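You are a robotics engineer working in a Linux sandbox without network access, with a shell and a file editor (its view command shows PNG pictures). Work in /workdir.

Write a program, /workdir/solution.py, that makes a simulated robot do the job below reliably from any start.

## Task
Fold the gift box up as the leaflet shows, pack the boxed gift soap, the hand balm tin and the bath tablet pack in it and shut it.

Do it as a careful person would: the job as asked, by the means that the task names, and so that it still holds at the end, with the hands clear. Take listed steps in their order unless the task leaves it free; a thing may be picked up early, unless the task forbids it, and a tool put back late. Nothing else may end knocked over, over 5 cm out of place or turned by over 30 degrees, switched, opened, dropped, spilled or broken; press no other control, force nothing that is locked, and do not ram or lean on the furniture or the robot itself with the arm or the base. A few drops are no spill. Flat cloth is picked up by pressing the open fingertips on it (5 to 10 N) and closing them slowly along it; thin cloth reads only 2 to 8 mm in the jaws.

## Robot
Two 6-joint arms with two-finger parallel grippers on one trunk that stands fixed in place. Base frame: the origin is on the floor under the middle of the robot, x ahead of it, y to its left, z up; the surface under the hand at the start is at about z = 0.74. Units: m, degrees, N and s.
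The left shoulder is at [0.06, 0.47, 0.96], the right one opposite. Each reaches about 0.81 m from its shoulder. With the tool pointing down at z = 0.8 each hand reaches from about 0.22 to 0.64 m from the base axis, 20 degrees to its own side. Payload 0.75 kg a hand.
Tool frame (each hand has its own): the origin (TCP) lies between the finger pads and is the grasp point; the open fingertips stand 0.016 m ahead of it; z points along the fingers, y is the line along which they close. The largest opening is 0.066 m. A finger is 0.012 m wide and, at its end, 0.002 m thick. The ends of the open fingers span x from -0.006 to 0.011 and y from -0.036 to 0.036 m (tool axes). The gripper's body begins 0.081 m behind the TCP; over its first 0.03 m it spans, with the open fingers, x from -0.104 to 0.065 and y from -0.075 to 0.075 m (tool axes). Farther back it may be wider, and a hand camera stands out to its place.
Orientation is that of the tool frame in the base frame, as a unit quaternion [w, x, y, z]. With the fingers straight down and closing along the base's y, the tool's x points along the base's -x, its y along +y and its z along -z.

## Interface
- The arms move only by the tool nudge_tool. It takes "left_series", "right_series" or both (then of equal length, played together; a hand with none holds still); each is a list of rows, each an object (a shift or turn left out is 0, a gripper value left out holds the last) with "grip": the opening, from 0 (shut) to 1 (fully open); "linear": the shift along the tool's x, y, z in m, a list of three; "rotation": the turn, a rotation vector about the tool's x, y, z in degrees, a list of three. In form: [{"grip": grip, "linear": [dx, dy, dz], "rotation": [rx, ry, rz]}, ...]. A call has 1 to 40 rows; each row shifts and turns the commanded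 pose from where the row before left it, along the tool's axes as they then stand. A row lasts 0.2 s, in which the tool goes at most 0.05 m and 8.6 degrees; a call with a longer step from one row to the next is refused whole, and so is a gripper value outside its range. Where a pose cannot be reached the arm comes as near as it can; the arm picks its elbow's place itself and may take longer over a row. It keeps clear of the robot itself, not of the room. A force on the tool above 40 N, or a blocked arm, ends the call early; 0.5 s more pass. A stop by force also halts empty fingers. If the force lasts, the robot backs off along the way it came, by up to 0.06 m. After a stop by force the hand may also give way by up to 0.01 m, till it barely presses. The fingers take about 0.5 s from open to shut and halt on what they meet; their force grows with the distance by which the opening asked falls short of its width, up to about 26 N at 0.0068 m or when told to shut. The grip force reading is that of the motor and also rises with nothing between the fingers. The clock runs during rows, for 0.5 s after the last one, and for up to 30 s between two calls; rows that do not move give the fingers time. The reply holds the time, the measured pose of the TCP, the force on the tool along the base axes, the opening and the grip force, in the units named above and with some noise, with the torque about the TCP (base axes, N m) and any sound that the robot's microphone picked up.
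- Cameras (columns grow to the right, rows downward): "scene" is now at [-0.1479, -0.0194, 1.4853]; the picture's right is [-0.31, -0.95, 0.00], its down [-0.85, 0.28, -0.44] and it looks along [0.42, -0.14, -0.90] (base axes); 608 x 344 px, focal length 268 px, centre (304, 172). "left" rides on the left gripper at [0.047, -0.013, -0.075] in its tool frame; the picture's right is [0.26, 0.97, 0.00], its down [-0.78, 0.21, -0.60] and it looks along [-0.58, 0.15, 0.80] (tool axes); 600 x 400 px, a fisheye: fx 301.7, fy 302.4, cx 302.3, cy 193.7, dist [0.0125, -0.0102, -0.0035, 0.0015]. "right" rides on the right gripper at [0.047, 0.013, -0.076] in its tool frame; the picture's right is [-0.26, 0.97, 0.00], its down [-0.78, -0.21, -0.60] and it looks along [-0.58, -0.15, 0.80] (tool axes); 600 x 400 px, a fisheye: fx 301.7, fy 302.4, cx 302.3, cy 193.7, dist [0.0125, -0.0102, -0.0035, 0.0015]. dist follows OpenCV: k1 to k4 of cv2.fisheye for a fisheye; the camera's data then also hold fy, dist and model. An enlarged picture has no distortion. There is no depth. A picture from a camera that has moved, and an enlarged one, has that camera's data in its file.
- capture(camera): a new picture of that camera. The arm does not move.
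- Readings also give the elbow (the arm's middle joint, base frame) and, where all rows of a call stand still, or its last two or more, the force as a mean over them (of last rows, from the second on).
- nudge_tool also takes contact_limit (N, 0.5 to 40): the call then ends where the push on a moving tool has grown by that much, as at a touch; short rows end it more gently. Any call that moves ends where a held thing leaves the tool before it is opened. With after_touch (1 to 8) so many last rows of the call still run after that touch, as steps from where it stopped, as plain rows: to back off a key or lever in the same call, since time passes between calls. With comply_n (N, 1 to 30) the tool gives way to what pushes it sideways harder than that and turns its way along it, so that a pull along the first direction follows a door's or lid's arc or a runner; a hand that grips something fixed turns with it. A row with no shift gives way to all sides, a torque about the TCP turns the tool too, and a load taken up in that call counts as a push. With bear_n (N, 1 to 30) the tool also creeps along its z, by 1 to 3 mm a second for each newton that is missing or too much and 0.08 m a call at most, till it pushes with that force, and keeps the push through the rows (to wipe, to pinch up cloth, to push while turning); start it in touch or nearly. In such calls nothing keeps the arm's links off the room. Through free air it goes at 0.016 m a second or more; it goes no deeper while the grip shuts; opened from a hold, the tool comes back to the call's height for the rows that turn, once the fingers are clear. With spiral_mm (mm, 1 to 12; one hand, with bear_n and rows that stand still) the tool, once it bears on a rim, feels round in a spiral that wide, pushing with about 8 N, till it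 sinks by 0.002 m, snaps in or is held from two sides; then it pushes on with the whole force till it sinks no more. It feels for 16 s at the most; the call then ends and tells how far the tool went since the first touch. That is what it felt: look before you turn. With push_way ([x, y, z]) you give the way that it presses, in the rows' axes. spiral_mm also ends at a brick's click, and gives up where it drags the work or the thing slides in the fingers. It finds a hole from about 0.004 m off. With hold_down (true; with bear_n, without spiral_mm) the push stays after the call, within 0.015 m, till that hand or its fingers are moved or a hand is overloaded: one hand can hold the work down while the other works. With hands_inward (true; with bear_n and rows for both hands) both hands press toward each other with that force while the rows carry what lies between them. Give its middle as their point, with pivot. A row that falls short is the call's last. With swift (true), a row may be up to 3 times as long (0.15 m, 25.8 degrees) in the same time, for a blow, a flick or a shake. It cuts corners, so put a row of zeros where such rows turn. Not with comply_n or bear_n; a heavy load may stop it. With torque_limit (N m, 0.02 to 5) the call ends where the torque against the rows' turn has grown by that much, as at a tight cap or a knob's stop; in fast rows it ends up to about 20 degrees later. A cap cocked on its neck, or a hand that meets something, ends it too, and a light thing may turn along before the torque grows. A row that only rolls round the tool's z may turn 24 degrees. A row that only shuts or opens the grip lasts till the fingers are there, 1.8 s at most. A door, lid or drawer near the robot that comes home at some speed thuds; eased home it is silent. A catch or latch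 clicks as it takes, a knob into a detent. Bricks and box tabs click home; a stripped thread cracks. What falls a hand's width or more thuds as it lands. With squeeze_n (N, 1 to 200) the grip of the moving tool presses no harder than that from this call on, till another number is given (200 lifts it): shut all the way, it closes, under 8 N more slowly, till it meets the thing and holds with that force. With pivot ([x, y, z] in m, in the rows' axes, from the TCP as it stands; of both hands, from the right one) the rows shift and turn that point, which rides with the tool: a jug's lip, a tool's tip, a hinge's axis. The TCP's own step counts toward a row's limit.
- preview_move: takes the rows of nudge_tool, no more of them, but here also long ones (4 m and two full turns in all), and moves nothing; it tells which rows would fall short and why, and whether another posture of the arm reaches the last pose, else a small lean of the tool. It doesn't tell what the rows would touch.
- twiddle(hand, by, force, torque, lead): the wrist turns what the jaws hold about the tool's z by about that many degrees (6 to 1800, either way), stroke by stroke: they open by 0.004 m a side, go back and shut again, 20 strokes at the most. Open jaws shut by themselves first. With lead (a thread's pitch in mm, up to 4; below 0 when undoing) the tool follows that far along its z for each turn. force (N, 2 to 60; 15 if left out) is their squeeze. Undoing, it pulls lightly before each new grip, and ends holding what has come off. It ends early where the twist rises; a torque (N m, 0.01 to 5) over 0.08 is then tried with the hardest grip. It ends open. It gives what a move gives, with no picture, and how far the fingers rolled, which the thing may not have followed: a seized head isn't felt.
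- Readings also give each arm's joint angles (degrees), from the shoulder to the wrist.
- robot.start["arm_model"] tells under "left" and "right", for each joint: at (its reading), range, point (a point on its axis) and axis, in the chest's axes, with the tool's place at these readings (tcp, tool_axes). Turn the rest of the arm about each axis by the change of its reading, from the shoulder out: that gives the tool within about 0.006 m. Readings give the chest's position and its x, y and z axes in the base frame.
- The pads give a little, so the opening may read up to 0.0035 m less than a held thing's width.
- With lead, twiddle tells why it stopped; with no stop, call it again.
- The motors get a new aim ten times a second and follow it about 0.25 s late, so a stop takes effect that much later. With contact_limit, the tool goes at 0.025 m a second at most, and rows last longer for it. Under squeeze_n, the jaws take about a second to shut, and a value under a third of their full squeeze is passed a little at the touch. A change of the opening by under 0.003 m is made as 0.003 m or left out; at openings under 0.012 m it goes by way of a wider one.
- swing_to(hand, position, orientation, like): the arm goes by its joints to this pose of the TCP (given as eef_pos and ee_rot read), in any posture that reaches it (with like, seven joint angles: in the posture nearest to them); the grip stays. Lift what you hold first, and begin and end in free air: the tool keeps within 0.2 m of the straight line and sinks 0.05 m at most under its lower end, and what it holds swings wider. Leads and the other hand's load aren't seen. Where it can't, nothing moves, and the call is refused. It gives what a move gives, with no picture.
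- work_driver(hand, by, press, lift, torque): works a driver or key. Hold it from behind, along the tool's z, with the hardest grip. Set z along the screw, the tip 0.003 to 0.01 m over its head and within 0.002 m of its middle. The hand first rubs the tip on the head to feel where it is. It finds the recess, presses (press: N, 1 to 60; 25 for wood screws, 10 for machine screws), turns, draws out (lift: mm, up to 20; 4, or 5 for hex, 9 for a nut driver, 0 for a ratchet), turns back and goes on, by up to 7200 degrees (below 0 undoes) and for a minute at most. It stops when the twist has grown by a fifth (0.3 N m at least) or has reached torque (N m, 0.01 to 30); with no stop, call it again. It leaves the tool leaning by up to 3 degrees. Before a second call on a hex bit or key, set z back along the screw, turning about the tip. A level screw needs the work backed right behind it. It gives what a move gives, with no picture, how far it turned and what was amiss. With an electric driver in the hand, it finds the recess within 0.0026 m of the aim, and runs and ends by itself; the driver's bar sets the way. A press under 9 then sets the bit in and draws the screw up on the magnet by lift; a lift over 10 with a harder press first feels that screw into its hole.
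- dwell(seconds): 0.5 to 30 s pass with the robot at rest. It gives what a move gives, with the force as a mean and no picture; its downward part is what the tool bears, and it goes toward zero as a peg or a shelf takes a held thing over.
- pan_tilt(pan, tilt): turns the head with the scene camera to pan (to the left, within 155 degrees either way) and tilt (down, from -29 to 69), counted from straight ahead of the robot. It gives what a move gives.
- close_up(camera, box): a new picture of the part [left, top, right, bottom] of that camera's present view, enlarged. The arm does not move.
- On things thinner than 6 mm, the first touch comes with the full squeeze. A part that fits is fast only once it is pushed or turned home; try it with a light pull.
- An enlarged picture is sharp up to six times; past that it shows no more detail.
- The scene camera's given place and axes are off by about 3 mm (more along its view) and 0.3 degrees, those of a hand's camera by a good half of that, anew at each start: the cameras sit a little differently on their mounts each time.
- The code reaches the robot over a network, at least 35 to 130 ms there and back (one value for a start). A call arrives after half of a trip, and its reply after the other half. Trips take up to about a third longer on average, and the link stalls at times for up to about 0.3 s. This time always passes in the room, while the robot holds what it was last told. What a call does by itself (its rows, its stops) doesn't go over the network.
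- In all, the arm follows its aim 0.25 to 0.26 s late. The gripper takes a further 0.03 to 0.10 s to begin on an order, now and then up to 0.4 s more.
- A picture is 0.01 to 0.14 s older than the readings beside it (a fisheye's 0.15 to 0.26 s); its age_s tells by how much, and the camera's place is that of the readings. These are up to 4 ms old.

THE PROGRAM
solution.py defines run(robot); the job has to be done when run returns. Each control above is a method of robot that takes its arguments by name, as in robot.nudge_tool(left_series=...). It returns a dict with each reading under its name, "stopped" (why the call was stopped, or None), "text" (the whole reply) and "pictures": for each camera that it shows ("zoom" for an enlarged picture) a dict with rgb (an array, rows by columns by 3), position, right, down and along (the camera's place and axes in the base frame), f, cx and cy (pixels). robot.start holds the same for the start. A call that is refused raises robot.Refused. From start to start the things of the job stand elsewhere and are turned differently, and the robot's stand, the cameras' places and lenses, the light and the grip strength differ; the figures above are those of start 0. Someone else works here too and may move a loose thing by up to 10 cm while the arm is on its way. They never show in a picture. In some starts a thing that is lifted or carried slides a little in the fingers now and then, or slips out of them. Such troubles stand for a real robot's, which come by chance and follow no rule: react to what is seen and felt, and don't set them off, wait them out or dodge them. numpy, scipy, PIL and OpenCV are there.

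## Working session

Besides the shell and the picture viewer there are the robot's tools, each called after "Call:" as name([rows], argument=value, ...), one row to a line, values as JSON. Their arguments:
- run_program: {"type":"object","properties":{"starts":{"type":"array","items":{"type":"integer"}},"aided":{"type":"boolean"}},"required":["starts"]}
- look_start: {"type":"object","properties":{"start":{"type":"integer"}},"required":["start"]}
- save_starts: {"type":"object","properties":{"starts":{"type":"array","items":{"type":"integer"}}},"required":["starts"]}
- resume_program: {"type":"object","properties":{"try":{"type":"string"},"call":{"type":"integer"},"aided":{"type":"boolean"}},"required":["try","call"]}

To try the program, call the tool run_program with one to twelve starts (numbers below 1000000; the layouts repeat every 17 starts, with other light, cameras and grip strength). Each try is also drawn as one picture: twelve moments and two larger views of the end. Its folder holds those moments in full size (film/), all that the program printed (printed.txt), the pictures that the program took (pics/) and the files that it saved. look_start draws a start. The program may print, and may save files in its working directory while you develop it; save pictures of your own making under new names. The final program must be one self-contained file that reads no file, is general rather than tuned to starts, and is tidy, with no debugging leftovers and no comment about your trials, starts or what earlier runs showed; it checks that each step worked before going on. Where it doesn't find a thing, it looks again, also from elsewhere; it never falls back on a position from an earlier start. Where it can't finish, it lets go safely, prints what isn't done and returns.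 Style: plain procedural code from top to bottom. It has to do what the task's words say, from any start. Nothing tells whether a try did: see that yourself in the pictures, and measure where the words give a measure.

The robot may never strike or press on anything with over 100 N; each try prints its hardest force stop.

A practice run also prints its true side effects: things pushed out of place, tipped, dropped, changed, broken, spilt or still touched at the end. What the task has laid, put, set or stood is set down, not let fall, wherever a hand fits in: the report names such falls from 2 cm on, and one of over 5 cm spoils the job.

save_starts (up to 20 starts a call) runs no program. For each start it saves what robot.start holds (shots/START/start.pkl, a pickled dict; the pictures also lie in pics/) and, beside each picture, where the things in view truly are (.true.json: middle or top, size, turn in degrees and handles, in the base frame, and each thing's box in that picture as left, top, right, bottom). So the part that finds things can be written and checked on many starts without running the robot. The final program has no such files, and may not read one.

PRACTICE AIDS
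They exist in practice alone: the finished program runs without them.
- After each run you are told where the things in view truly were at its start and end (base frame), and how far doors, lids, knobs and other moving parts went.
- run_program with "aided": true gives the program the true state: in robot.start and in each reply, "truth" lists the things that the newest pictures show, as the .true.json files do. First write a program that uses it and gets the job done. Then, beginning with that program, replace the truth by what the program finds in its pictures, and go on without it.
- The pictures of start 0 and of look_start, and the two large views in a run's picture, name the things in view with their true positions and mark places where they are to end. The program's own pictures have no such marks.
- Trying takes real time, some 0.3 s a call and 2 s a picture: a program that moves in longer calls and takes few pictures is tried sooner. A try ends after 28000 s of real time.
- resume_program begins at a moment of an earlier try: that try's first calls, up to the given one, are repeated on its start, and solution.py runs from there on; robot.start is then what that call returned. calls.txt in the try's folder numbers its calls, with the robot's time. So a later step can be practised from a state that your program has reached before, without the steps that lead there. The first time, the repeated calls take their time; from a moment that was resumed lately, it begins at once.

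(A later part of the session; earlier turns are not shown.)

Call:
run_program(starts=[153,154,155,156,157,192,209,226])

```text
start 153: the program ran to its end; ended at 917 s after 559 calls; force stops 0; side effects: none; picture: runs/087_start153/film.png
truly, at the start (base frame, m): gift box middle [0.376, 0.085, 0.741], turned 24.0 degrees; boxed gift soap middle [0.491, -0.199, 0.751], turned -79.0 degrees; gift box inside top [0.376, 0.086, 0.743], turned 24.0 degrees; hand balm tin middle [0.28, -0.199, 0.75], turned 32.0 degrees; bath tablet pack middle [0.378, -0.204, 0.75], turned 92.0 degrees; gift box left side middle [0.273, 0.038, 0.741], turned to -0.0 degrees (shut 90.0, open 0.0); gift box front wall middle [0.421, -0.014, 0.741], turned to -0.0 degrees (shut 90.0, open 0.0); gift box left front ear middle [0.317, -0.06, 0.741], turned to -0.0 degrees (shut 90.0, open 0.0); gift box wall top middle [0.433, -0.041, 0.741], turned to -0.0 degrees (shut 90.0, open 0.0); gift box inner wall middle [0.445, -0.068, 0.741], turned to -0.0 degrees (shut 90.0, open 0.0); gift box back wall middle [0.332, 0.183, 0.741], turned to -0.0 degrees (shut 90.0, open 0.0); gift box left back ear middle [0.229, 0.137, 0.741], turned to 0.0 degrees (shut 90.0, open 0.0); gift box right side middle [0.48, 0.131, 0.741], turned to -0.0 degrees (shut 90.0, open 0.0); gift box right front ear middle [0.523, 0.033, 0.741], turned to -0.0 degrees (shut 90.0, open 0.0); gift box right back ear middle [0.435, 0.229, 0.741], turned to 0.0 degrees (shut 90.0, open 0.0); gift box lid middle [0.29, 0.277, 0.741], turned to 0.0 degrees (shut 90.0, open 0.0)
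truly, at the end (base frame, m): gift box middle [0.331, -0.023, 0.741], turned -7.0 degrees; boxed gift soap middle [0.365, -0.009, 0.754], turned -8.0 degrees; gift box inside top [0.332, -0.022, 0.743], turned -7.0 degrees; bath tablet pack middle [0.306, -0.05, 0.753], turned -8.0 degrees; gift box wall top middle [0.321, -0.101, 0.795], turned to 88.7 degrees (shut 90.0, open 0.0); gift box front wall middle [0.321, -0.104, 0.768], turned to 89.5 degrees (shut 90.0, open 0.0); gift box right front ear middle [0.378, -0.109, 0.768], turned to 89.6 degrees (shut 90.0, open 0.0); gift box inner wall middle [0.322, -0.097, 0.769], turned to 90.5 degrees (shut 90.0, open 0.0); gift box left front ear middle [0.264, -0.094, 0.768], turned to 89.6 degrees (shut 90.0, open 0.0); gift box lid flap middle [0.322, -0.093, 0.766], turned to 86.0 degrees (shut 90.0, open 0.0)
truly, parts that move: gift box left side turns from 90 (shut) to 0 (open) degrees: -0 at the start, -0 to 153.5 on the way, 89.6 at the end; gift box front wall turns from 90 (shut) to 0 (open) degrees: -0 at the start, -0 to 90.5 on the way, 89.5 at the end; gift box left front ear turns from 90 (shut) to 0 (open) degrees: -0 at the start, -54.3 to 148.8 on the way, 89.6 at the end; gift box wall top turns from 90 (shut) to 0 (open) degrees: -0 at the start, -0 to 96.9 on the way, 88.7 at the end; gift box inner wall turns from 90 (shut) to 0 (open) degrees: -0 at the start, -0 to 109.8 on the way, 90.5 at the end; gift box back wall turns from 90 (shut) to 0 (open) degrees: -0 at the start, -0.9 to 90.5 on the way, 88.7 at the end; gift box left back ear turns from 90 (shut) to 0 (open) degrees: 0 at the start, -54.3 to 145 on the way, 89.5 at the end; gift box right side turns from 90 (shut) to 0 (open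) degrees: -0 at the start, -0 to 157.1 on the way, 90 at the end
The gift box is folded, packed and shut.

start 154: the program ran to its end; ended at 949 s after 554 calls; force stops 0; side effects: none; picture: runs/087_start154/film.png
truly, at the start (base frame, m): gift box middle [0.466, 0.253, 0.741], turned -2.0 degrees; boxed gift soap middle [0.305, 0.032, 0.751], turned -40.0 degrees; gift box inside top [0.466, 0.255, 0.743], turned -2.0 degrees; hand balm tin middle [0.484, -0.071, 0.75], turned 73.0 degrees; bath tablet pack middle [0.529, -0.213, 0.75], turned -110.0 degrees; gift box back wall middle [0.47, 0.361, 0.741], turned to -0.0 degrees (shut 90.0, open 0.0); gift box left back ear middle [0.357, 0.364, 0.741], turned to 0.0 degrees (shut 90.0, open 0.0); gift box lid middle [0.473, 0.464, 0.741], turned to 0.0 degrees (shut 90.0, open 0.0); gift box left lid wing middle [0.371, 0.471, 0.741], turned to 0.0 degrees (shut 90.0, open 0.0); gift box left side middle [0.353, 0.256, 0.741], turned to -0.0 degrees (shut 90.0, open 0.0); gift box right back ear middle [0.582, 0.357, 0.741], turned to 0.0 degrees (shut 90.0, open 0.0); gift box right lid wing middle [0.575, 0.464, 0.741], turned to 0.0 degrees (shut 90.0, open 0.0); gift box right side middle [0.579, 0.249, 0.741], turned to -0.0 degrees (shut 90.0, open 0.0); gift box lid flap middle [0.476, 0.562, 0.741], turned to 0.0 degrees (shut 90.0, open 0.0); gift box front wall middle [0.463, 0.145, 0.741], turned to -0.0 degrees (shut 90.0, open 0.0); gift box left front ear middle [0.35, 0.149, 0.741], turned to -0.0 degrees (shut 90.0, open 0.0)
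truly, at the end (base frame, m): gift box middle [0.336, -0.028, 0.741], turned -9.0 degrees; gift box inside top [0.336, -0.027, 0.743], turned -9.0 degrees; hand balm tin middle [0.298, 0.003, 0.753], turned 63.0 degrees; bath tablet pack middle [0.314, -0.053, 0.753], turned 170.0 degrees; gift box wall top middle [0.323, -0.106, 0.794], turned to 90.5 degrees (shut 90.0, open 0.0); gift box front wall middle [0.323, -0.109, 0.768], turned to 89.5 degrees (shut 90.0, open 0.0); gift box right front ear middle [0.38, -0.115, 0.768], turned to 89.6 degrees (shut 90.0, open 0.0); gift box inner wall middle [0.324, -0.102, 0.768], turned to 88.7 degrees (shut 90.0, open 0.0); gift box lid flap middle [0.325, -0.098, 0.771], turned to 86.8 degrees (shut 90.0, open 0.0); gift box left front ear middle [0.267, -0.096, 0.768], turned to 89.6 degrees (shut 90.0, open 0.0)
truly, parts that move: gift box back wall turns from 90 (shut) to 0 (open) degrees: -0 at the start, -1.4 to 90.5 on the way, 90 at the end; gift box left back ear turns from 90 (shut) to 0 (open) degrees: 0 at the start, -58.2 to 145.6 on the way, 89.6 at the end; gift box lid turns from 90 (shut) to 0 (open) degrees: 0 at the start, -9 to 93 on the way, 93 at the end; gift box left lid wing turns from 90 (shut) to 0 (open) degrees: 0 at the start, 0 to 163.8 on the way, 96.1 at the end; gift box left side turns from 90 (shut) to 0 (open) degrees: -0 at the start, -0 to 154.6 on the way, 89.7 at the end; gift box right back ear turns from 90 (shut) to 0 (open) degrees: 0 at the start, -64.5 to 145 on the way, 89.6 at the end; gift box right lid wing turns from 90 (shut) to 0 (open) degrees: 0 at the start, 0 to 161 on the way, 94.4 at the end; gift box right side turns from 90 (shut) to 0 (open) degrees: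 -0 at the start, -0 to 157.7 on the way, 89.6 at the end
The gift box is folded, packed and shut.

start 155: the program ran to its end; ended at 874 s after 525 calls; force stops 0; side effects: none; picture: runs/087_start155/film.png
truly, at the start (base frame, m): gift box middle [0.354, 0.102, 0.741], turned 14.0 degrees; boxed gift soap middle [0.263, -0.189, 0.751], turned 111.0 degrees; gift box inside top [0.353, 0.104, 0.743], turned 14.0 degrees; hand balm tin middle [0.387, -0.298, 0.75], turned 64.0 degrees; bath tablet pack middle [0.572, -0.225, 0.75], turned 180.0 degrees; gift box front wall middle [0.381, -0.003, 0.741], turned to -0.0 degrees (shut 90.0, open 0.0); gift box wall top middle [0.388, -0.032, 0.741], turned to -0.0 degrees (shut 90.0, open 0.0); gift box left side middle [0.244, 0.074, 0.741], turned to -0.0 degrees (shut 90.0, open 0.0); gift box left front ear middle [0.271, -0.03, 0.741], turned to -0.0 degrees (shut 90.0, open 0.0); gift box inner wall middle [0.395, -0.06, 0.741], turned to -0.0 degrees (shut 90.0, open 0.0); gift box right side middle [0.463, 0.13, 0.741], turned to -0.0 degrees (shut 90.0, open 0.0); gift box right front ear middle [0.49, 0.026, 0.741], turned to -0.0 degrees (shut 90.0, open 0.0); gift box back wall middle [0.327, 0.207, 0.741], turned to -0.0 degrees (shut 90.0, open 0.0); gift box left back ear middle [0.218, 0.178, 0.741], turned to 0.0 degrees (shut 90.0, open 0.0); gift box right back ear middle [0.437, 0.234, 0.741], turned to 0.0 degrees (shut 90.0, open 0.0); gift box lid middle [0.301, 0.307, 0.741], turned to 0.0 degrees (shut 90.0, open 0.0)
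truly, at the end (base frame, m): gift box middle [0.321, -0.026, 0.741], turned -8.0 degrees; gift box inside top [0.321, -0.024, 0.743], turned -8.0 degrees; bath tablet pack middle [0.295, -0.051, 0.753], turned 171.0 degrees; gift box wall top middle [0.31, -0.104, 0.795], turned to 89.8 degrees (shut 90.0, open 0.0); gift box front wall middle [0.31, -0.107, 0.768], turned to 89.5 degrees (shut 90.0, open 0.0); gift box right front ear middle [0.367, -0.112, 0.768], turned to 89.6 degrees (shut 90.0, open 0.0); gift box inner wall middle [0.311, -0.1, 0.768], turned to 89.4 degrees (shut 90.0, open 0.0); gift box lid flap middle [0.311, -0.096, 0.766], turned to 87.3 degrees (shut 90.0, open 0.0)
truly, parts that move: gift box front wall turns from 90 (shut) to 0 (open) degrees: -0 at the start, -0 to 90.5 on the way, 89.5 at the end; gift box wall top turns from 90 (shut) to 0 (open) degrees: -0 at the start, -0 to 96.9 on the way, 89.8 at the end; gift box left side turns from 90 (shut) to 0 (open) degrees: -0 at the start, -0 to 153.4 on the way, 89.5 at the end; gift box left front ear turns from 90 (shut) to 0 (open) degrees: -0 at the start, -54.2 to 147.6 on the way, 89.6 at the end; gift box inner wall turns from 90 (shut) to 0 (open) degrees: -0 at the start, -0 to 109.5 on the way, 89.4 at the end; gift box right side turns from 90 (shut) to 0 (open) degrees: -0 at the start, -0 to 149.6 on the way, 89.5 at the end; gift box right front ear turns from 90 (shut) to 0 (open) degrees: -0 at the start, -39 to 146.4 on the way, 89.6 at the end; gift box back wall turns from 90 (shut) to 0 (open) degrees: -0 at the start, -0.9 to 90.5 on the way, 89.8 at the end
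The gift box is folded, packed and shut.

start 156: the program ran to its end; ended at 1088 s after 630 calls; force stops 0; side effects: none; picture: runs/087_start156/film.png
truly, at the start (base frame, m): gift box middle [0.389, 0.151, 0.741], turned -1.0 degrees; boxed gift soap middle [0.328, -0.149, 0.751], turned -31.0 degrees; gift box inside top [0.389, 0.153, 0.743], turned -1.0 degrees; hand balm tin middle [0.611, -0.178, 0.75], turned 78.0 degrees; bath tablet pack middle [0.514, -0.095, 0.75], turned 101.0 degrees; gift box left side middle [0.276, 0.154, 0.741], turned to -0.0 degrees (shut 90.0, open 0.0); gift box front wall middle [0.387, 0.043, 0.741], turned to -0.0 degrees (shut 90.0, open 0.0); gift box left front ear middle [0.274, 0.046, 0.741], turned to -0.0 degrees (shut 90.0, open 0.0); gift box wall top middle [0.386, 0.013, 0.741], turned to -0.0 degrees (shut 90.0, open 0.0); gift box inner wall middle [0.386, -0.017, 0.741], turned to -0.0 degrees (shut 90.0, open 0.0); gift box back wall middle [0.392, 0.259, 0.741], turned to -0.0 degrees (shut 90.0, open 0.0); gift box left back ear middle [0.279, 0.261, 0.741], turned to 0.0 degrees (shut 90.0, open 0.0); gift box right side middle [0.503, 0.149, 0.741], turned to -0.0 degrees (shut 90.0, open 0.0); gift box right front ear middle [0.5, 0.041, 0.741], turned to -0.0 degrees (shut 90.0, open 0.0); gift box right back ear middle [0.505, 0.256, 0.741], turned to 0.0 degrees (shut 90.0, open 0.0); gift box lid middle [0.394, 0.362, 0.741], turned to 0.0 degrees (shut 90.0, open 0.0)
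truly, at the end (base frame, m): gift box middle [0.337, -0.028, 0.741], turned -10.0 degrees; gift box inside top [0.337, -0.026, 0.743], turned -10.0 degrees; hand balm tin middle [0.3, 0.004, 0.753], turned 39.0 degrees; bath tablet pack middle [0.31, -0.051, 0.753], turned -11.0 degrees; gift box wall top middle [0.323, -0.105, 0.795], turned to 90.0 degrees (shut 90.0, open 0.0); gift box front wall middle [0.322, -0.108, 0.768], turned to 89.5 degrees (shut 90.0, open 0.0); gift box right front ear middle [0.379, -0.115, 0.768], turned to 89.6 degrees (shut 90.0, open 0.0); gift box inner wall middle [0.324, -0.101, 0.768], turned to 89.2 degrees (shut 90.0, open 0.0); gift box lid flap middle [0.324, -0.097, 0.772], turned to 87.4 degrees (shut 90.0, open 0.0)
truly, parts that move: gift box left side turns from 90 (shut) to 0 (open) degrees: -0 at the start, -0 to 153 on the way, 89.5 at the end; gift box front wall turns from 90 (shut) to 0 (open) degrees: -0 at the start, -0 to 90.5 on the way, 89.5 at the end; gift box left front ear turns from 90 (shut) to 0 (open) degrees: -0 at the start, -52.6 to 148.4 on the way, 89.6 at the end; gift box wall top turns from 90 (shut) to 0 (open) degrees: -0 at the start, -0 to 96.9 on the way, 90 at the end; gift box inner wall turns from 90 (shut) to 0 (open) degrees: -0 at the start, -0 to 109.4 on the way, 89.2 at the end; gift box back wall turns from 90 (shut) to 0 (open) degrees: -0 at the start, -1.1 to 90.5 on the way, 89.6 at the end; gift box left back ear turns from 90 (shut) to 0 (open) degrees: 0 at the start, -52.6 to 144.4 on the way, 89.6 at the end; gift box right side turns from 90 (shut) to 0 (open) degrees: -0 at the start, -0 to 157.7 on the way, 90.1 at the end
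The gift box is folded, packed and shut.

start 157: the program ran to its end; ended at 984 s after 607 calls; force stops 0; side effects: none; picture: runs/087_start157/film.png
truly, at the start (base frame, m): gift box middle [0.427, 0.158, 0.741], turned 24.0 degrees; boxed gift soap middle [0.305, -0.139, 0.751], turned 32.0 degrees; gift box inside top [0.426, 0.159, 0.743], turned 24.0 degrees; hand balm tin middle [0.549, -0.092, 0.75], turned -13.0 degrees; bath tablet pack middle [0.427, -0.269, 0.75], turned 9.0 degrees; gift box back wall middle [0.383, 0.256, 0.741], turned to -0.0 degrees (shut 90.0, open 0.0); gift box left side middle [0.324, 0.111, 0.741], turned to -0.0 degrees (shut 90.0, open 0.0); gift box left back ear middle [0.28, 0.209, 0.741], turned to 0.0 degrees (shut 90.0, open 0.0); gift box right side middle [0.53, 0.204, 0.741], turned to -0.0 degrees (shut 90.0, open 0.0); gift box front wall middle [0.471, 0.059, 0.741], turned to -0.0 degrees (shut 90.0, open 0.0); gift box right back ear middle [0.486, 0.302, 0.741], turned to 0.0 degrees (shut 90.0, open 0.0); gift box lid middle [0.341, 0.35, 0.741], turned to 0.0 degrees (shut 90.0, open 0.0); gift box left front ear middle [0.368, 0.013, 0.741], turned to -0.0 degrees (shut 90.0, open 0.0); gift box left lid wing middle [0.246, 0.311, 0.741], turned to 0.0 degrees (shut 90.0, open 0.0); gift box wall top middle [0.484, 0.031, 0.741], turned to -0.0 degrees (shut 90.0, open 0.0); gift box right front ear middle [0.574, 0.106, 0.741], turned to -0.0 degrees (shut 90.0, open 0.0)
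truly, at the end (base frame, m): gift box middle [0.322, -0.03, 0.741], turned -8.0 degrees; boxed gift soap middle [0.352, -0.009, 0.754], turned 170.0 degrees; gift box inside top [0.322, -0.028, 0.743], turned -8.0 degrees; hand balm tin middle [0.284, 0.0, 0.753], turned -20.0 degrees; bath tablet pack middle [0.302, -0.056, 0.753], turned -8.0 degrees; gift box wall top middle [0.311, -0.108, 0.795], turned to 90.2 degrees (shut 90.0, open 0.0); gift box front wall middle [0.31, -0.111, 0.768], turned to 89.5 degrees (shut 90.0, open 0.0); gift box right front ear middle [0.367, -0.116, 0.768], turned to 89.6 degrees (shut 90.0, open 0.0); gift box inner wall middle [0.311, -0.104, 0.768], turned to 89.0 degrees (shut 90.0, open 0.0); gift box lid flap middle [0.312, -0.1, 0.766], turned to 87.4 degrees (shut 90.0, open 0.0); gift box left front ear middle [0.254, -0.099, 0.768], turned to 89.6 degrees (shut 90.0, open 0.0)
truly, parts that move: gift box back wall turns from 90 (shut) to 0 (open) degrees: -0 at the start, -1 to 90.4 on the way, 89.8 at the end; gift box left side turns from 90 (shut) to 0 (open) degrees: -0 at the start, -0 to 153.9 on the way, 89.5 at the end; gift box left back ear turns from 90 (shut) to 0 (open) degrees: 0 at the start, -55.9 to 145.2 on the way, 89.6 at the end; gift box right side turns from 90 (shut) to 0 (open) degrees: -0 at the start, -0 to 157 on the way, 89.5 at the end; gift box front wall turns from 90 (shut) to 0 (open) degrees: -0 at the start, -0 to 90.5 on the way, 89.5 at the end; gift box right back ear turns from 90 (shut) to 0 (open) degrees: 0 at the start, -62.7 to 144.4 on the way, 89.6 at the end; gift box lid turns from 90 (shut) to 0 (open) degrees: 0 at the start, -7.2 to 92.7 on the way, 92.7 at the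 end; gift box left front ear turns from 90 (shut) to 0 (open) degrees: -0 at the start, -56 to 147 on the way, 89.6 at the end
The gift box is folded, packed and shut.

start 192: the program ran to its end; ended at 1220 s after 713 calls; force stops 0; side effects: none; picture: runs/087_start192/film.png
truly, at the start (base frame, m): gift box middle [0.288, 0.135, 0.741], turned 2.0 degrees; boxed gift soap middle [0.311, -0.141, 0.751], turned 177.0 degrees; gift box inside top [0.288, 0.137, 0.743], turned 2.0 degrees; hand balm tin middle [0.437, -0.065, 0.75], turned -41.0 degrees; bath tablet pack middle [0.535, -0.107, 0.75], turned -155.0 degrees; gift box right back ear middle [0.398, 0.246, 0.741], turned to 0.0 degrees (shut 90.0, open 0.0); gift box inner wall middle [0.293, -0.032, 0.741], turned to -0.0 degrees (shut 90.0, open 0.0); gift box right side middle [0.401, 0.139, 0.741], turned to -0.0 degrees (shut 90.0, open 0.0); gift box back wall middle [0.285, 0.243, 0.741], turned to -0.0 degrees (shut 90.0, open 0.0); gift box wall top middle [0.292, -0.003, 0.741], turned to -0.0 degrees (shut 90.0, open 0.0); gift box front wall middle [0.291, 0.027, 0.741], turned to -0.0 degrees (shut 90.0, open 0.0); gift box right lid wing middle [0.384, 0.353, 0.741], turned to 0.0 degrees (shut 90.0, open 0.0); gift box right front ear middle [0.404, 0.031, 0.741], turned to -0.0 degrees (shut 90.0, open 0.0); gift box lid middle [0.282, 0.346, 0.741], turned to 0.0 degrees (shut 90.0, open 0.0); leaflet middle [0.634, 0.259, 0.873], turned -73.0 degrees; gift box left back ear middle [0.172, 0.239, 0.741], turned to 0.0 degrees (shut 90.0, open 0.0)
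truly, at the end (base frame, m): gift box middle [0.325, -0.024, 0.741], turned -9.0 degrees; gift box inside top [0.325, -0.023, 0.743], turned -9.0 degrees; hand balm tin middle [0.283, 0.007, 0.753], turned -50.0 degrees; bath tablet pack middle [0.3, -0.046, 0.753], turned 170.0 degrees; gift box wall top middle [0.312, -0.102, 0.795], turned to 89.2 degrees (shut 90.0, open 0.0); gift box front wall middle [0.311, -0.105, 0.768], turned to 89.5 degrees (shut 90.0, open 0.0); leaflet middle [0.638, 0.259, 0.873], turned -74.0 degrees; gift box right front ear middle [0.368, -0.111, 0.768], turned to 89.6 degrees (shut 90.0, open 0.0); gift box inner wall middle [0.312, -0.098, 0.768], turned to 90.0 degrees (shut 90.0, open 0.0); gift box lid flap middle [0.313, -0.094, 0.766], turned to 86.1 degrees (shut 90.0, open 0.0); gift box left front ear middle [0.255, -0.092, 0.768], turned to 89.6 degrees (shut 90.0, open 0.0); gift box left back ear middle [0.281, 0.063, 0.768], turned to 89.5 degrees (shut 90.0, open 0.0)
truly, parts that move: gift box right back ear turns from 90 (shut) to 0 (open) degrees: 0 at the start, -27.9 to 145 on the way, 89.5 at the end; gift box inner wall turns from 90 (shut) to 0 (open) degrees: -0 at the start, -0 to 109.2 on the way, 90 at the end; gift box right side turns from 90 (shut) to 0 (open) degrees: -0 at the start, -0 to 146.6 on the way, 89.6 at the end; gift box back wall turns from 90 (shut) to 0 (open) degrees: -0 at the start, -0.7 to 90.5 on the way, 89.1 at the end; gift box wall top turns from 90 (shut) to 0 (open) degrees: -0 at the start, -0 to 96.9 on the way, 89.2 at the end; gift box front wall turns from 90 (shut) to 0 (open) degrees: -0 at the start, -0 to 90.5 on the way, 89.5 at the end; gift box right lid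 wing turns from 90 (shut) to 0 (open) degrees: 0 at the start, 0 to 166.4 on the way, 97.5 at the end; gift box right front ear turns from 90 (shut) to 0 (open) degrees: -0 at the start, -27.9 to 142.9 on the way, 89.6 at the end
The gift box is folded, packed and shut.

start 209: the program ran to its end; ended at 1041 s after 633 calls; force stops 0; side effects: none; picture: runs/087_start209/film.png
truly, at the start (base frame, m): gift box middle [0.288, 0.135, 0.741], turned 2.0 degrees; boxed gift soap middle [0.311, -0.141, 0.751], turned 177.0 degrees; gift box inside top [0.288, 0.137, 0.743], turned 2.0 degrees; hand balm tin middle [0.437, -0.065, 0.75], turned -41.0 degrees; bath tablet pack middle [0.535, -0.107, 0.75], turned -155.0 degrees; gift box inner wall middle [0.293, -0.032, 0.741], turned to -0.0 degrees (shut 90.0, open 0.0); gift box wall top middle [0.292, -0.003, 0.741], turned to -0.0 degrees (shut 90.0, open 0.0); gift box front wall middle [0.291, 0.027, 0.741], turned to -0.0 degrees (shut 90.0, open 0.0); gift box right side middle [0.401, 0.139, 0.741], turned to -0.0 degrees (shut 90.0, open 0.0); gift box right front ear middle [0.404, 0.031, 0.741], turned to -0.0 degrees (shut 90.0, open 0.0); gift box back wall middle [0.284, 0.244, 0.741], turned to -0.0 degrees (shut 90.0, open 0.0); gift box right back ear middle [0.397, 0.246, 0.741], turned to 0.0 degrees (shut 90.0, open 0.0); gift box left side middle [0.175, 0.132, 0.741], turned to -0.0 degrees (shut 90.0, open 0.0); gift box left front ear middle [0.178, 0.025, 0.741], turned to -0.0 degrees (shut 90.0, open 0.0); gift box left back ear middle [0.172, 0.24, 0.741], turned to 0.0 degrees (shut 90.0, open 0.0); gift box lid middle [0.282, 0.346, 0.741], turned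 to 0.0 degrees (shut 90.0, open 0.0)
truly, at the end (base frame, m): gift box middle [0.337, -0.029, 0.741], turned -9.0 degrees; gift box inside top [0.337, -0.028, 0.743], turned -9.0 degrees; hand balm tin middle [0.297, 0.002, 0.753], turned -43.0 degrees; bath tablet pack middle [0.312, -0.052, 0.753], turned 171.0 degrees; gift box wall top middle [0.325, -0.107, 0.795], turned to 89.8 degrees (shut 90.0, open 0.0); gift box front wall middle [0.325, -0.11, 0.768], turned to 89.5 degrees (shut 90.0, open 0.0); leaflet middle [0.637, 0.259, 0.873], turned -74.0 degrees; gift box right front ear middle [0.382, -0.116, 0.768], turned to 89.6 degrees (shut 90.0, open 0.0); gift box inner wall middle [0.326, -0.103, 0.768], turned to 89.5 degrees (shut 90.0, open 0.0); gift box left front ear middle [0.268, -0.098, 0.768], turned to 89.6 degrees (shut 90.0, open 0.0); gift box lid flap middle [0.326, -0.1, 0.766], turned to 87.5 degrees (shut 90.0, open 0.0)
truly, parts that move: gift box inner wall turns from 90 (shut) to 0 (open) degrees: -0 at the start, -0 to 109.5 on the way, 89.5 at the end; gift box wall top turns from 90 (shut) to 0 (open) degrees: -0 at the start, -0 to 96.8 on the way, 89.8 at the end; gift box front wall turns from 90 (shut) to 0 (open) degrees: -0 at the start, -0 to 90.5 on the way, 89.5 at the end; gift box right side turns from 90 (shut) to 0 (open) degrees: -0 at the start, -0 to 156.8 on the way, 89.5 at the end; gift box right front ear turns from 90 (shut) to 0 (open) degrees: -0 at the start, -64.8 to 147.6 on the way, 89.6 at the end; gift box back wall turns from 90 (shut) to 0 (open) degrees: -0 at the start, -0.9 to 90.5 on the way, 89.9 at the end; gift box right back ear turns from 90 (shut) to 0 (open) degrees: 0 at the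 start, -64.5 to 144.8 on the way, 89.6 at the end; gift box left side turns from 90 (shut) to 0 (open) degrees: -0 at the start, -0 to 156.1 on the way, 89.5 at the end
The gift box is folded, packed and shut.

start 226: the program ran to its end; ended at 1084 s after 620 calls; force stops 0; side effects: none; picture: runs/087_start226/film.png
truly, at the start (base frame, m): gift box middle [0.288, 0.135, 0.741], turned 2.0 degrees; boxed gift soap middle [0.311, -0.141, 0.751], turned 177.0 degrees; gift box inside top [0.288, 0.137, 0.743], turned 2.0 degrees; hand balm tin middle [0.437, -0.065, 0.75], turned -41.0 degrees; bath tablet pack middle [0.535, -0.107, 0.75], turned -155.0 degrees; gift box inner wall middle [0.293, -0.032, 0.741], turned to -0.0 degrees (shut 90.0, open 0.0); gift box right front ear middle [0.404, 0.031, 0.741], turned to -0.0 degrees (shut 90.0, open 0.0); gift box wall top middle [0.292, -0.003, 0.741], turned to -0.0 degrees (shut 90.0, open 0.0); gift box front wall middle [0.291, 0.027, 0.741], turned to -0.0 degrees (shut 90.0, open 0.0); gift box back wall middle [0.285, 0.243, 0.741], turned to -0.0 degrees (shut 90.0, open 0.0); gift box right side middle [0.401, 0.139, 0.741], turned to -0.0 degrees (shut 90.0, open 0.0); gift box right back ear middle [0.398, 0.246, 0.741], turned to 0.0 degrees (shut 90.0, open 0.0); gift box left front ear middle [0.178, 0.024, 0.741], turned to -0.0 degrees (shut 90.0, open 0.0); gift box left side middle [0.175, 0.132, 0.741], turned to -0.0 degrees (shut 90.0, open 0.0); gift box left back ear middle [0.172, 0.239, 0.741], turned to 0.0 degrees (shut 90.0, open 0.0); gift box lid middle [0.282, 0.346, 0.741], turned to 0.0 degrees (shut 90.0, open 0.0)
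truly, at the end (base frame, m): gift box middle [0.337, -0.027, 0.741], turned -10.0 degrees; gift box inside top [0.338, -0.025, 0.743], turned -10.0 degrees; hand balm tin middle [0.3, 0.005, 0.753], turned -128.0 degrees; bath tablet pack middle [0.312, -0.05, 0.753], turned 170.0 degrees; gift box wall top middle [0.324, -0.104, 0.794], turned to 91.0 degrees (shut 90.0, open 0.0); leaflet middle [0.634, 0.259, 0.873], turned -73.0 degrees; gift box front wall middle [0.324, -0.107, 0.768], turned to 89.5 degrees (shut 90.0, open 0.0); gift box right front ear middle [0.381, -0.114, 0.768], turned to 89.6 degrees (shut 90.0, open 0.0); gift box inner wall middle [0.325, -0.1, 0.768], turned to 88.2 degrees (shut 90.0, open 0.0); gift box lid flap middle [0.325, -0.096, 0.773], turned to 87.4 degrees (shut 90.0, open 0.0); gift box left front ear middle [0.268, -0.094, 0.768], turned to 89.6 degrees (shut 90.0, open 0.0); gift box left back ear middle [0.294, 0.06, 0.768], turned to 89.5 degrees (shut 90.0, open 0.0)
truly, parts that move: gift box inner wall turns from 90 (shut) to 0 (open) degrees: -0 at the start, -0 to 109.7 on the way, 88.2 at the end; gift box right front ear turns from 90 (shut) to 0 (open) degrees: -0 at the start, -67.2 to 144 on the way, 89.6 at the end; gift box wall top turns from 90 (shut) to 0 (open) degrees: -0 at the start, -0 to 97.5 on the way, 91 at the end; gift box front wall turns from 90 (shut) to 0 (open) degrees: -0 at the start, -0 to 90.5 on the way, 89.5 at the end; gift box back wall turns from 90 (shut) to 0 (open) degrees: -0 at the start, -1.2 to 90.4 on the way, 89.9 at the end; gift box right side turns from 90 (shut) to 0 (open) degrees: -0 at the start, -0 to 157.5 on the way, 89.6 at the end; gift box right back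 ear turns from 90 (shut) to 0 (open) degrees: 0 at the start, -62.3 to 145.4 on the way, 89.6 at the end; gift box left front ear turns from 90 (shut) to 0 (open) degrees: -0 at the start, -60.6 to 149.4 on the way, 89.6 at the end
The gift box is folded, packed and shut.
```

```bash
cd /workdir && cat tmp/ends.py | head -30; python3 tmp/ends.py 087; for d in runs/087_start*; do echo "== $d"; cat $d/printed.txt; done; echo; head -5 runs/087_start153/calls.txt | cut -c1-300; ls runs/087_start153; ls runs/087_start153/film; ls runs/087_start153/pics | wc -l
```

```text
import sys,glob,cv2,numpy as np
t=[]
for d in sorted(glob.glob('runs/%s_*'%sys.argv[1])):
    i=cv2.imread(d+'/film.png')[665:905,130:530].copy(); cv2.putText(i,d.split('start')[1],(5,22),0,.7,(0,0,255),2); t.append(i)
while len(t)%4: t.append(0*t[0])
cv2.imwrite('tmp/ends.png',np.vstack([np.hstack(t[k:k+4]) for k in range(0,len(t),4)]))
== runs/087_start153
The gift box is folded, packed and shut.
== runs/087_start154
The gift box is folded, packed and shut.
== runs/087_start155
The gift box is folded, packed and shut.
== runs/087_start156
The gift box is folded, packed and shut.
== runs/087_start157
The gift box is folded, packed and shut.
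== runs/087_start192
The gift box is folded, packed and shut.
== runs/087_start209
The gift box is folded, packed and shut.
== runs/087_start226
The gift box is folded, packed and shut.

1 2.4 s swing_to
2 4.0 s swing_to
3 5.2 s pan_tilt
4 5.2 s capture
5 5.7 s close_up
calls.txt
film
film.png
pics
printed.txt
solution.py
00_0s.png
01_30s.png
02_61s.png
03_106s.png
04_153s.png
05_212s.png
06_302s.png
07_422s.png
08_551s.png
09_681s.png
10_799s.png
11_917s.png
190
```

```bash
cd /workdir && grep -n "^def \|^class " solution.py | sed -n '95,200p'
```

```text
963:def map_room(view):
983:def room_at(name, points):
988:def clearance(points):
994:def leeway(hand, tip, axes, *_):
1002:def riding(hand, *poses):
1007:def box_place():
1011:def box_leeway(place, poses, enough=-np.inf):
1026:def best_place(poses, yaws=range(-20, 21, 4)):
1049:def edge_samples():
1066:def panel_stencils():
1080:def box_view(view):
1093:def silhouette(view, box):
1100:def covered_card(view, box):
1105:def edges_in_space(box):
1110:def edge_profiles(view, box, offsets):
1142:def edge_support(view, box):
1148:def agreement(view, box):
1152:def shift_onto_card(view, box):
1166:def free_folds(box):
1173:def fit_edges(view, box, moved, reaches):
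1193:def merit(view, box, guess):
1198:def seek_folds(view, box, names):
1206:def fit_box(view, guess, moved):
1217:def observe(robot, *outcomes):
1237:def over_box():
1242:def arrive(robot, hand, target, clear=0.1):
1249:def lift(robot, hand, clear, carrying=False):
1254:def leave(robot, hand, clear=0.1):
1259:def release(robot):
1265:def let_go(robot):
1281:def press(robot, spot, force):
1290:def carried_to(hand, place, share=1.0):
1298:def slide(robot, hands, place):
1313:def tow(robot, place):
1326:def relocate(robot, poses):
1344:def make_room(robot, poses):
1354:def prepare(robot, spot, poses):
1368:def together(robot, hand, path, force=NO_PUSH):
1376:def catch(robot, hand, edge, harder=0):
1389:def bend_side(robot, hand, name, harder, angle=158):
1407:def bend_ear(robot, hand, s, e, start, angle, seconds):
1417:def square_side(robot, hand, s):
1425:def raise_front(robot, hand, harder):
1434:def roll_inner(robot, hand):
1444:def roll_again(robot, hand):
1451:def straddle_front(robot, hand):
1457:def seat_tabs(robot, hand, squeeze):
1476:def press_tabs(robot, hand, least=16):
1491:def raise_back(robot, hand, harder):
1505:def bend_wing(robot, hand, s, angle=128):
1518:def crimp_wing(robot, hand, s, angle, seconds):
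1530:def bend_flap(robot, hand, angle=135, low=15):
1542:def push_lid_over(robot):
1556:def press_lid(robot):
1567:def tuck_flap(robot):
1588:def gripping(place, yaw, grasp, height, opening):
1596:def grasps(gift, most_lean):
1602:def grasp_leeway(hand, gift, grasp):
1616:def carry_leeway(hand, gift, grasp, place, yaw):
1625:def plan_packing(gift):
1637:def plan_shifting(gift, zone):
1667:def free_room(gift, place):
1674:def drag_gift(robot, gift, toward):
1699:def take_gift(robot, hand, gift, grasp):
1721:def set_down(robot, hand, grasp, height, place, yaw):
1728:def carry_gift(robot, hand, gift, grasp, height, target):
1761:def until(done, most, failure):
1771:def work_zone():
1777:def shift_gift(robot, gift, zone):
1785:def clear_table(robot):
1796:def fold_sides(robot):
1807:def fold_ears(robot):
1824:def front_stays(robot):
1832:def fold_front(robot):
1860:def fold_back(robot):
1871:def fold_wings(robot):
1895:def fold_flap(robot):
1903:def closing_poses():
1911:def well_packed(gift):
1918:def pack_gift(robot, gift):
1937:def place_for_packing(robot):
1945:def pack_gifts(robot):
1954:def shut_lid(robot):
1973:def look_again(robot):
1989:def run(robot):
```

View /workdir/tmp/ends.png

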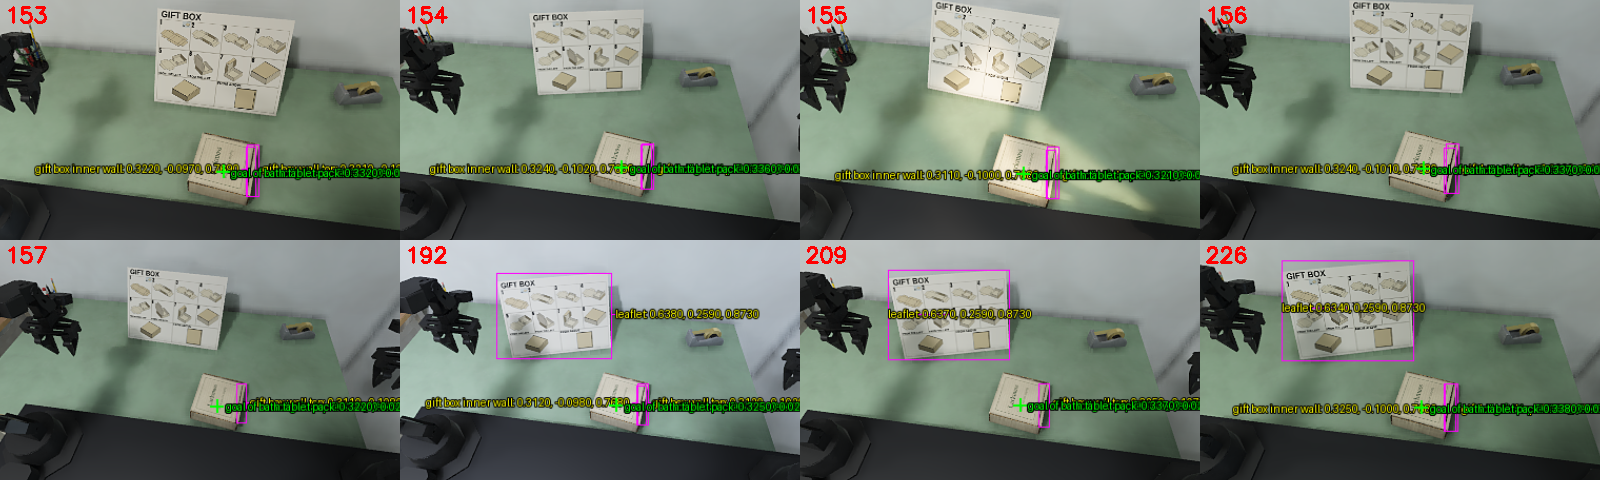

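```bash
cd /workdir && sed -n 1695,1800p solution.py; sed -n 1905,2006p solution.py
```

```text
    gift['misses'] = 0
    leave(robot, hand)


def take_gift(robot, hand, gift, grasp):
    """Look at a gift from close above and grip it; returns whether it is in the jaws."""
    width = GIFT_SIZES[gift['name']][1]

    def at_height(z, opening=width + 18 - 8 * gift['packed']):
        return gripping(gift['place'], gift['yaw'], grasp, z + CARD * gift['packed'], opening)

    arrive(robot, hand, at_height(70, OPENING))
    if not sight_gift(robot, hand, gift) or grasp_leeway(hand, gift, grasp) < -6:
        return False
    move(robot, hand, at_height(70), at_height(42))
    settle(robot, hand)
    move(robot, hand, at_height(13), step=0.012)
    if where(hand)[0][2] > goal(hand)[0][2] + 0.008:
        return False
    move(robot, hand, *[at_height(13, 0)] * 6, squeeze_n=10)
    if abs(1000 * LAST[hand + '_opening'] - width + 1) > 5:
        move(robot, hand, *[at_height(13)] * 3, squeeze_n=200)
        return False
    return True


def set_down(robot, hand, grasp, height, place, yaw):
    """Carry the gripped gift at this height over a place and lower it onto it."""
    move(robot, hand, gripping(place, yaw, grasp, height, 0), carrying=True)
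    settle(robot, hand, carrying=True)
    move(robot, hand, gripping(place, yaw, grasp, 1000 * (place[2] - TABLE) + 12, 0), step=0.012, carrying=True)


def carry_gift(robot, hand, gift, grasp, height, target):
    """Move a gift at this height and set it down where target() then says, as (place of its foot, yaw), or else back
    where it was; returns whether it has slipped out of the jaws."""
    def in_the_jaws():
        return 1000 * LAST[hand + '_opening'] > width - 10

    width, slipped = GIFT_SIZES[gift['name']][1], False
    gift['misses'] += 1
    if take_gift(robot, hand, gift, grasp):
        gift['misses'] = 0
        for aim in (target, lambda: (gift['place'] - EZ * GIFT_SIZES[gift['name']][2] / 1000, gift['yaw'])):
            with suppress(Trouble):
                lift(robot, hand, (height - 7) / 1000, carrying=True)
                set_down(robot, hand, grasp, height, *aim())
                break
            wait(robot, 1)
            if not in_the_jaws():
                break
        slipped = not in_the_jaws()
        move(robot, hand, *[(*goal(hand)[:2], (width + 6) / OPENING)] * 3, squeeze_n=200)
    leave(robot, hand)
    return slipped


# ---------------------------------------------------------------- the job, step by step
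ROLLED = {'front': 90, 'top': 85, 'inner': 95, 'left': 90, 'right': 90, 'left front ear': 90, 'right front ear': 90}
SPRUNG = {'front': 50, 'top': 55, 'inner': 62}
BACKED = {'back': 90, 'left back ear': 90, 'right back ear': 90}
SHUT = dict(BACKED, lid=90, flap=88)
AJAR = ({'back': 45, 'lid': 29}, {'back': 50, 'lid': 47, 'flap': 65})
HALF_BENT = 73


def until(done, most, failure):
    """Count the attempts at something till it is done."""
    for attempt in range(most):
        if done():
            return
        yield attempt
    if not done():
        raise Trouble(failure)


def work_zone():
    """Points that the flat blank sweeps on its way to where it is folded."""
    return np.vstack([box_outline(dict(BOX, x=x, y=y, yaw=yaw)) for end in ((0.33, 0.03, 0), (0.41, 0.03, 0))
                      for x, y, yaw in np.linspace(box_place(), end, 8)])


def shift_gift(robot, gift, zone):
    plan = gift['misses'] < 3 and plan_shifting(gift, zone)
    if not plan:
        return drag_gift(robot, gift, np.array([0.38, -0.25, TABLE]))
    hand, grasp, spot, height = plan
    carry_gift(robot, hand, gift, grasp, height, lambda: (spot + TABLE * EZ, gift['yaw']))


def clear_table(robot):
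    """Move the gifts out of the blank's way."""
    def in_the_way():
        return [gift for gift in loose_gifts() if gift_distance(gift, work_zone()).min() < 28]

    for _ in until(lambda: not in_the_way(), 12, 'the gifts could not be moved aside'):
        shift_gift(robot, min(in_the_way(), key=lambda gift: gift['place'][1]), work_zone())
        observe(robot)
        find_gifts(robot)


def fold_sides(robot):
    for name in SIDES.values():
        edge = EDGES[name]
        poses = riding('left', catching(edge, 8, 0), catching(edge, 8, 90), catching(edge, 0, 0, tilt=34),
                       catching(edge, 0, 0, tilt=34, twist=0), carrying(edge, 70), carrying(edge, 158))
    return (riding('left', behind_lid(slope, 12, out=205), *(behind_lid(a) for a in (slope, 60, 90, 120, 150)),
                   behind_lid(152, 0, 0, 75, 40), behind_box(15, 115), behind_box(0))
            + riding('right', on_front(0, -77, 58, 50, 50), on_front(0, -150, 100, 50, 50), tucking(152, 77, back=50),
                     tucking(159, 113), on_lid(-55, 56, 5), on_lid(-55, 100, 5)))


def well_packed(gift):
    """Whether a gift lies in the box, clear of where the wings and the flap go."""
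    run = np.arange(-76, 77, 4)
    lining = [at(x, y, 0) for x in (-76, 76) for y in run] + [at(x, y, 0) for x in run for y in (-60, 76)]
    return gift['packed'] and gift_distance(gift, np.array(lining)).min() > 0


def pack_gift(robot, gift):
    def seat():
        observe(robot)
        return at(*GIFT_SEATS[gift['name']][:2], CARD), BOX['yaw'] - grasp[0]

    slipped = False
    for _ in until(lambda: well_packed(gift) and not slipped, 10, 'the %s is not in its place' % gift['name']):
        room, grasp = plan_packing(gift)
        if room > 0 and gift['misses'] < 3:
            slipped = carry_gift(robot, 'right', gift, grasp, 92, seat)
        elif not gift['packed']:
            shift_gift(robot, gift, box_outline(BOX))
        else:
            slipped = False
            drag_gift(robot, gift, seat()[0])
        observe(robot)
        find_gifts(robot)


def place_for_packing(robot):
    poses = closing_poses()
    for x, y, lean in GIFT_SEATS.values():
        poses += riding('right', *(gripping(at(x, y, 0), BOX['yaw'], (0, 5 - lean, 0), z, 0) for z in (15, 92)))
    release(robot)
    make_room(robot, poses)


def pack_gifts(robot):
    place_for_packing(robot)
    press_tabs(robot, 'right')
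    observe(robot)
    find_gifts(robot)
    for name in list(GIFT_SIZES) * 2:
        pack_gift(robot, GIFTS[name])


def shut_lid(robot):
    presses = 0
    for attempt in until(lambda: lid_slope() > 177 - presses / 2, 5, 'the lid does not shut'):
        if lid_slope() > 130:
            arrive(robot, 'right', on_lid(-55, 74, 5), over_box())
            press_lid(robot)
            leave(robot, 'right')
            presses += 1
        else:
            if attempt:
                fold_wings(robot)
                fold_flap(robot)
            place_for_packing(robot)
            push_lid_over(robot)
            observe(robot, dict(BACKED, lid=59, flap=BOX['flap']))
            tuck_flap(robot)
        observe(robot, SHUT, *AJAR)


def look_again(robot):
    """Find the box and the gifts as an interrupted move has left them."""
    if not loose_gifts():
        return observe(robot, SHUT, *AJAR)
    if BOX['front'] > 25 and len(CLICKS) < 2:
        front_stays(robot)
    observe(robot, {name: BOX[name] for name in free_folds(BOX) if name != 'lid'})
    find_gifts(robot)


STEPS = (('finding the things', survey), ('clearing the table', clear_table), ('folding the sides', fold_sides),
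         ('folding the ears', fold_ears), ('folding the front wall', fold_front), ('raising the back wall', fold_back),
         ('bending the wings', fold_wings), ('bending the flap', fold_flap), ('packing the gifts', pack_gifts),
         ('shutting the lid', shut_lid))


def run(robot):
    note(robot.start)
    for hand in HANDS:
        take_stock(hand)
    for number, (what, step) in enumerate(STEPS):
        for attempt in range(3):
            try:
                if attempt and ROOM:
                    look_again(robot)
                step(robot)
                break
            except (Trouble, robot.Refused) as trouble:
                print('Trouble with %s: %s' % (what, trouble))
                let_go(robot)
        else:
            print('Not done: ' + ', '.join(what for what, _ in STEPS[number:]))
            return
    print('The gift box is folded, packed and shut.')
```

```bash
cd /workdir && for d in runs/087_start*; do echo "$d: $(ls $d/pics | grep -E '(left|right)\.(png|jpg)' | tr '\n' ' ')"; done; ls runs/087_start153/pics | tail -30 | tr '\n' ' '; grep -n "def sight_gift" -A22 solution.py
```

```text
runs/087_start153: 000_left.png 000_right.png 009_left.png 013_left.png 016_left.png 020_left.png 025_right.png 028_right.png 032_right.png 035_right.png 045_right.png 069_right.png 094_right.png 521_right.png 544_right.png 566_right.png 
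runs/087_start154: 000_left.png 000_right.png 009_left.png 013_left.png 016_left.png 020_left.png 025_right.png 028_right.png 032_right.png 035_right.png 046_right.png 069_right.png 517_right.png 537_right.png 560_right.png 
runs/087_start155: 000_left.png 000_right.png 009_left.png 013_left.png 016_left.png 020_left.png 025_right.png 028_right.png 032_right.png 035_right.png 045_right.png 491_right.png 513_right.png 533_right.png 
runs/087_start156: 000_left.png 000_right.png 009_left.png 013_left.png 016_left.png 020_left.png 025_right.png 028_right.png 032_right.png 035_right.png 046_right.png 067_right.png 605_right.png 625_right.png 646_right.png 
runs/087_start157: 000_left.png 000_right.png 008_left.png 012_left.png 015_left.png 019_left.png 024_right.png 027_right.png 031_right.png 034_right.png 044_right.png 067_right.png 557_right.png 565_right.png 588_right.png 610_right.png 
runs/087_start192: 000_left.png 000_right.png 008_left.png 012_left.png 015_left.png 019_left.png 024_right.png 027_right.png 031_right.png 034_right.png 044_right.png 054_right.png 079_right.png 105_right.png 670_right.png 693_right.png 714_right.png 
runs/087_start209: 000_left.png 000_right.png 008_left.png 012_left.png 015_left.png 019_left.png 024_right.png 027_right.png 031_right.png 034_right.png 044_right.png 067_right.png 091_right.png 590_right.png 613_right.png 621_right.png 641_right.png 
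runs/087_start226: 000_left.png 000_right.png 009_left.png 013_left.png 016_left.png 020_left.png 025_right.png 028_right.png 032_right.png 035_right.png 045_right.png 065_right.png 091_right.png 590_right.png 609_right.png 631_right.png 
521_right.json 521_right.png 529_zoom.json 529_zoom.png 539_zoom.json 539_zoom.png 540_zoom.json 540_zoom.png 544_right.json 544_right.png 551_zoom.json 551_zoom.png 560_zoom.json 560_zoom.png 561_zoom.json 561_zoom.png 566_right.json 566_right.png 574_zoom.json 574_zoom.png 583_zoom.json 583_zoom.png 584_zoom.json 584_zoom.png 587_zoom.json 587_zoom.png 598_zoom.json 598_zoom.png 615_zoom.json 615_zoom.png 736:def sight_gift(robot, hand, gift):
737-    """Look at a gift with the camera of the hand that is above it; returns whether it is still there."""
738-    score, place, yaw = find_gift(look(robot, hand), gift['name'], gift['place'][:2] - 0.08, gift['place'][:2] + 0.08,
739-                                  CARD * gift['packed'])
740-    off = np.linalg.norm(place - gift['place'])
741-    if score > 0.55 and off < 0.03:
742-        gift.update(place=place, yaw=gift['yaw'] + (yaw - gift['yaw'] + 90) % 180 - 90)
743-        return True
744-    return score > 0.15 and off < 0.012
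745-
746-
747-def gift_distance(gift, points):
748-    """mm from a gift's outline to each point, seen from above."""
749-    local = np.abs(1000 * (points - gift['place']) @ rz(gift['yaw']))[:, :2]
750-    if gift['name'] == 'tin':
751-        return np.linalg.norm(local, axis=1) - 24
752-    beyond = local - np.array(GIFT_SIZES[gift['name']][:2]) / 2
753-    return np.linalg.norm(np.maximum(beyond, 0), axis=1) + np.minimum(beyond.max(1), 0)
754-
755-
756-def loose_gifts():
757-    return [gift for gift in GIFTS.values() if not gift['packed']]
758-
```

```bash
cd /workdir && cat > tmp/regrip.py <<'E'
import glob,cv2,numpy as np,os
rows=[]
for run,a,b in (('157',550,565),('192',38,54),('209',606,621)):
    fs=[f for f in sorted(glob.glob('runs/087_start%s/pics/*.png'%run)) if a<=int(os.path.basename(f)[:3])<=b]
    print(run,[os.path.basename(f) for f in fs])
    k=[i for i,f in enumerate(fs) if 'right' in f]
    pick=[fs[k[0]-1],fs[k[0]],fs[k[1]-1],fs[k[1]]]
    t=[]
    for f in pick:
        i=cv2.resize(cv2.imread(f),(450,300)); cv2.putText(i,run+' '+os.path.basename(f),(5,22),0,.6,(0,0,255),2); t.append(i)
    rows.append(np.hstack(t))
cv2.imwrite('tmp/regrip.png',np.vstack(rows))
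t=[]
for d in sorted(glob.glob('runs/087_*')):
    fs=sorted(glob.glob(d+'/pics/*.png'))
    k=max(i for i,f in enumerate(fs) if 'right' in f)
    f=fs[k+2]
    i=cv2.imread(f); i=cv2.resize(i,(450,300)); cv2.putText(i,d[-3:]+' '+os.path.basename(f),(5,22),0,.6,(0,0,255),2); t.append(i)
cv2.imwrite('tmp/packed.png',np.vstack([np.hstack(t[:4]),np.hstack(t[4:])]))
E
python3 tmp/regrip.py
```

```text
157 ['552_zoom.png', '553_zoom.png', '557_right.png', '560_zoom.png', '561_zoom.png', '565_right.png']
192 ['039_scene.png', '040_zoom.png', '044_right.png', '048_zoom.png', '049_zoom.png', '054_right.png']
209 ['608_zoom.png', '609_zoom.png', '613_right.png', '616_zoom.png', '617_zoom.png', '621_right.png']
```

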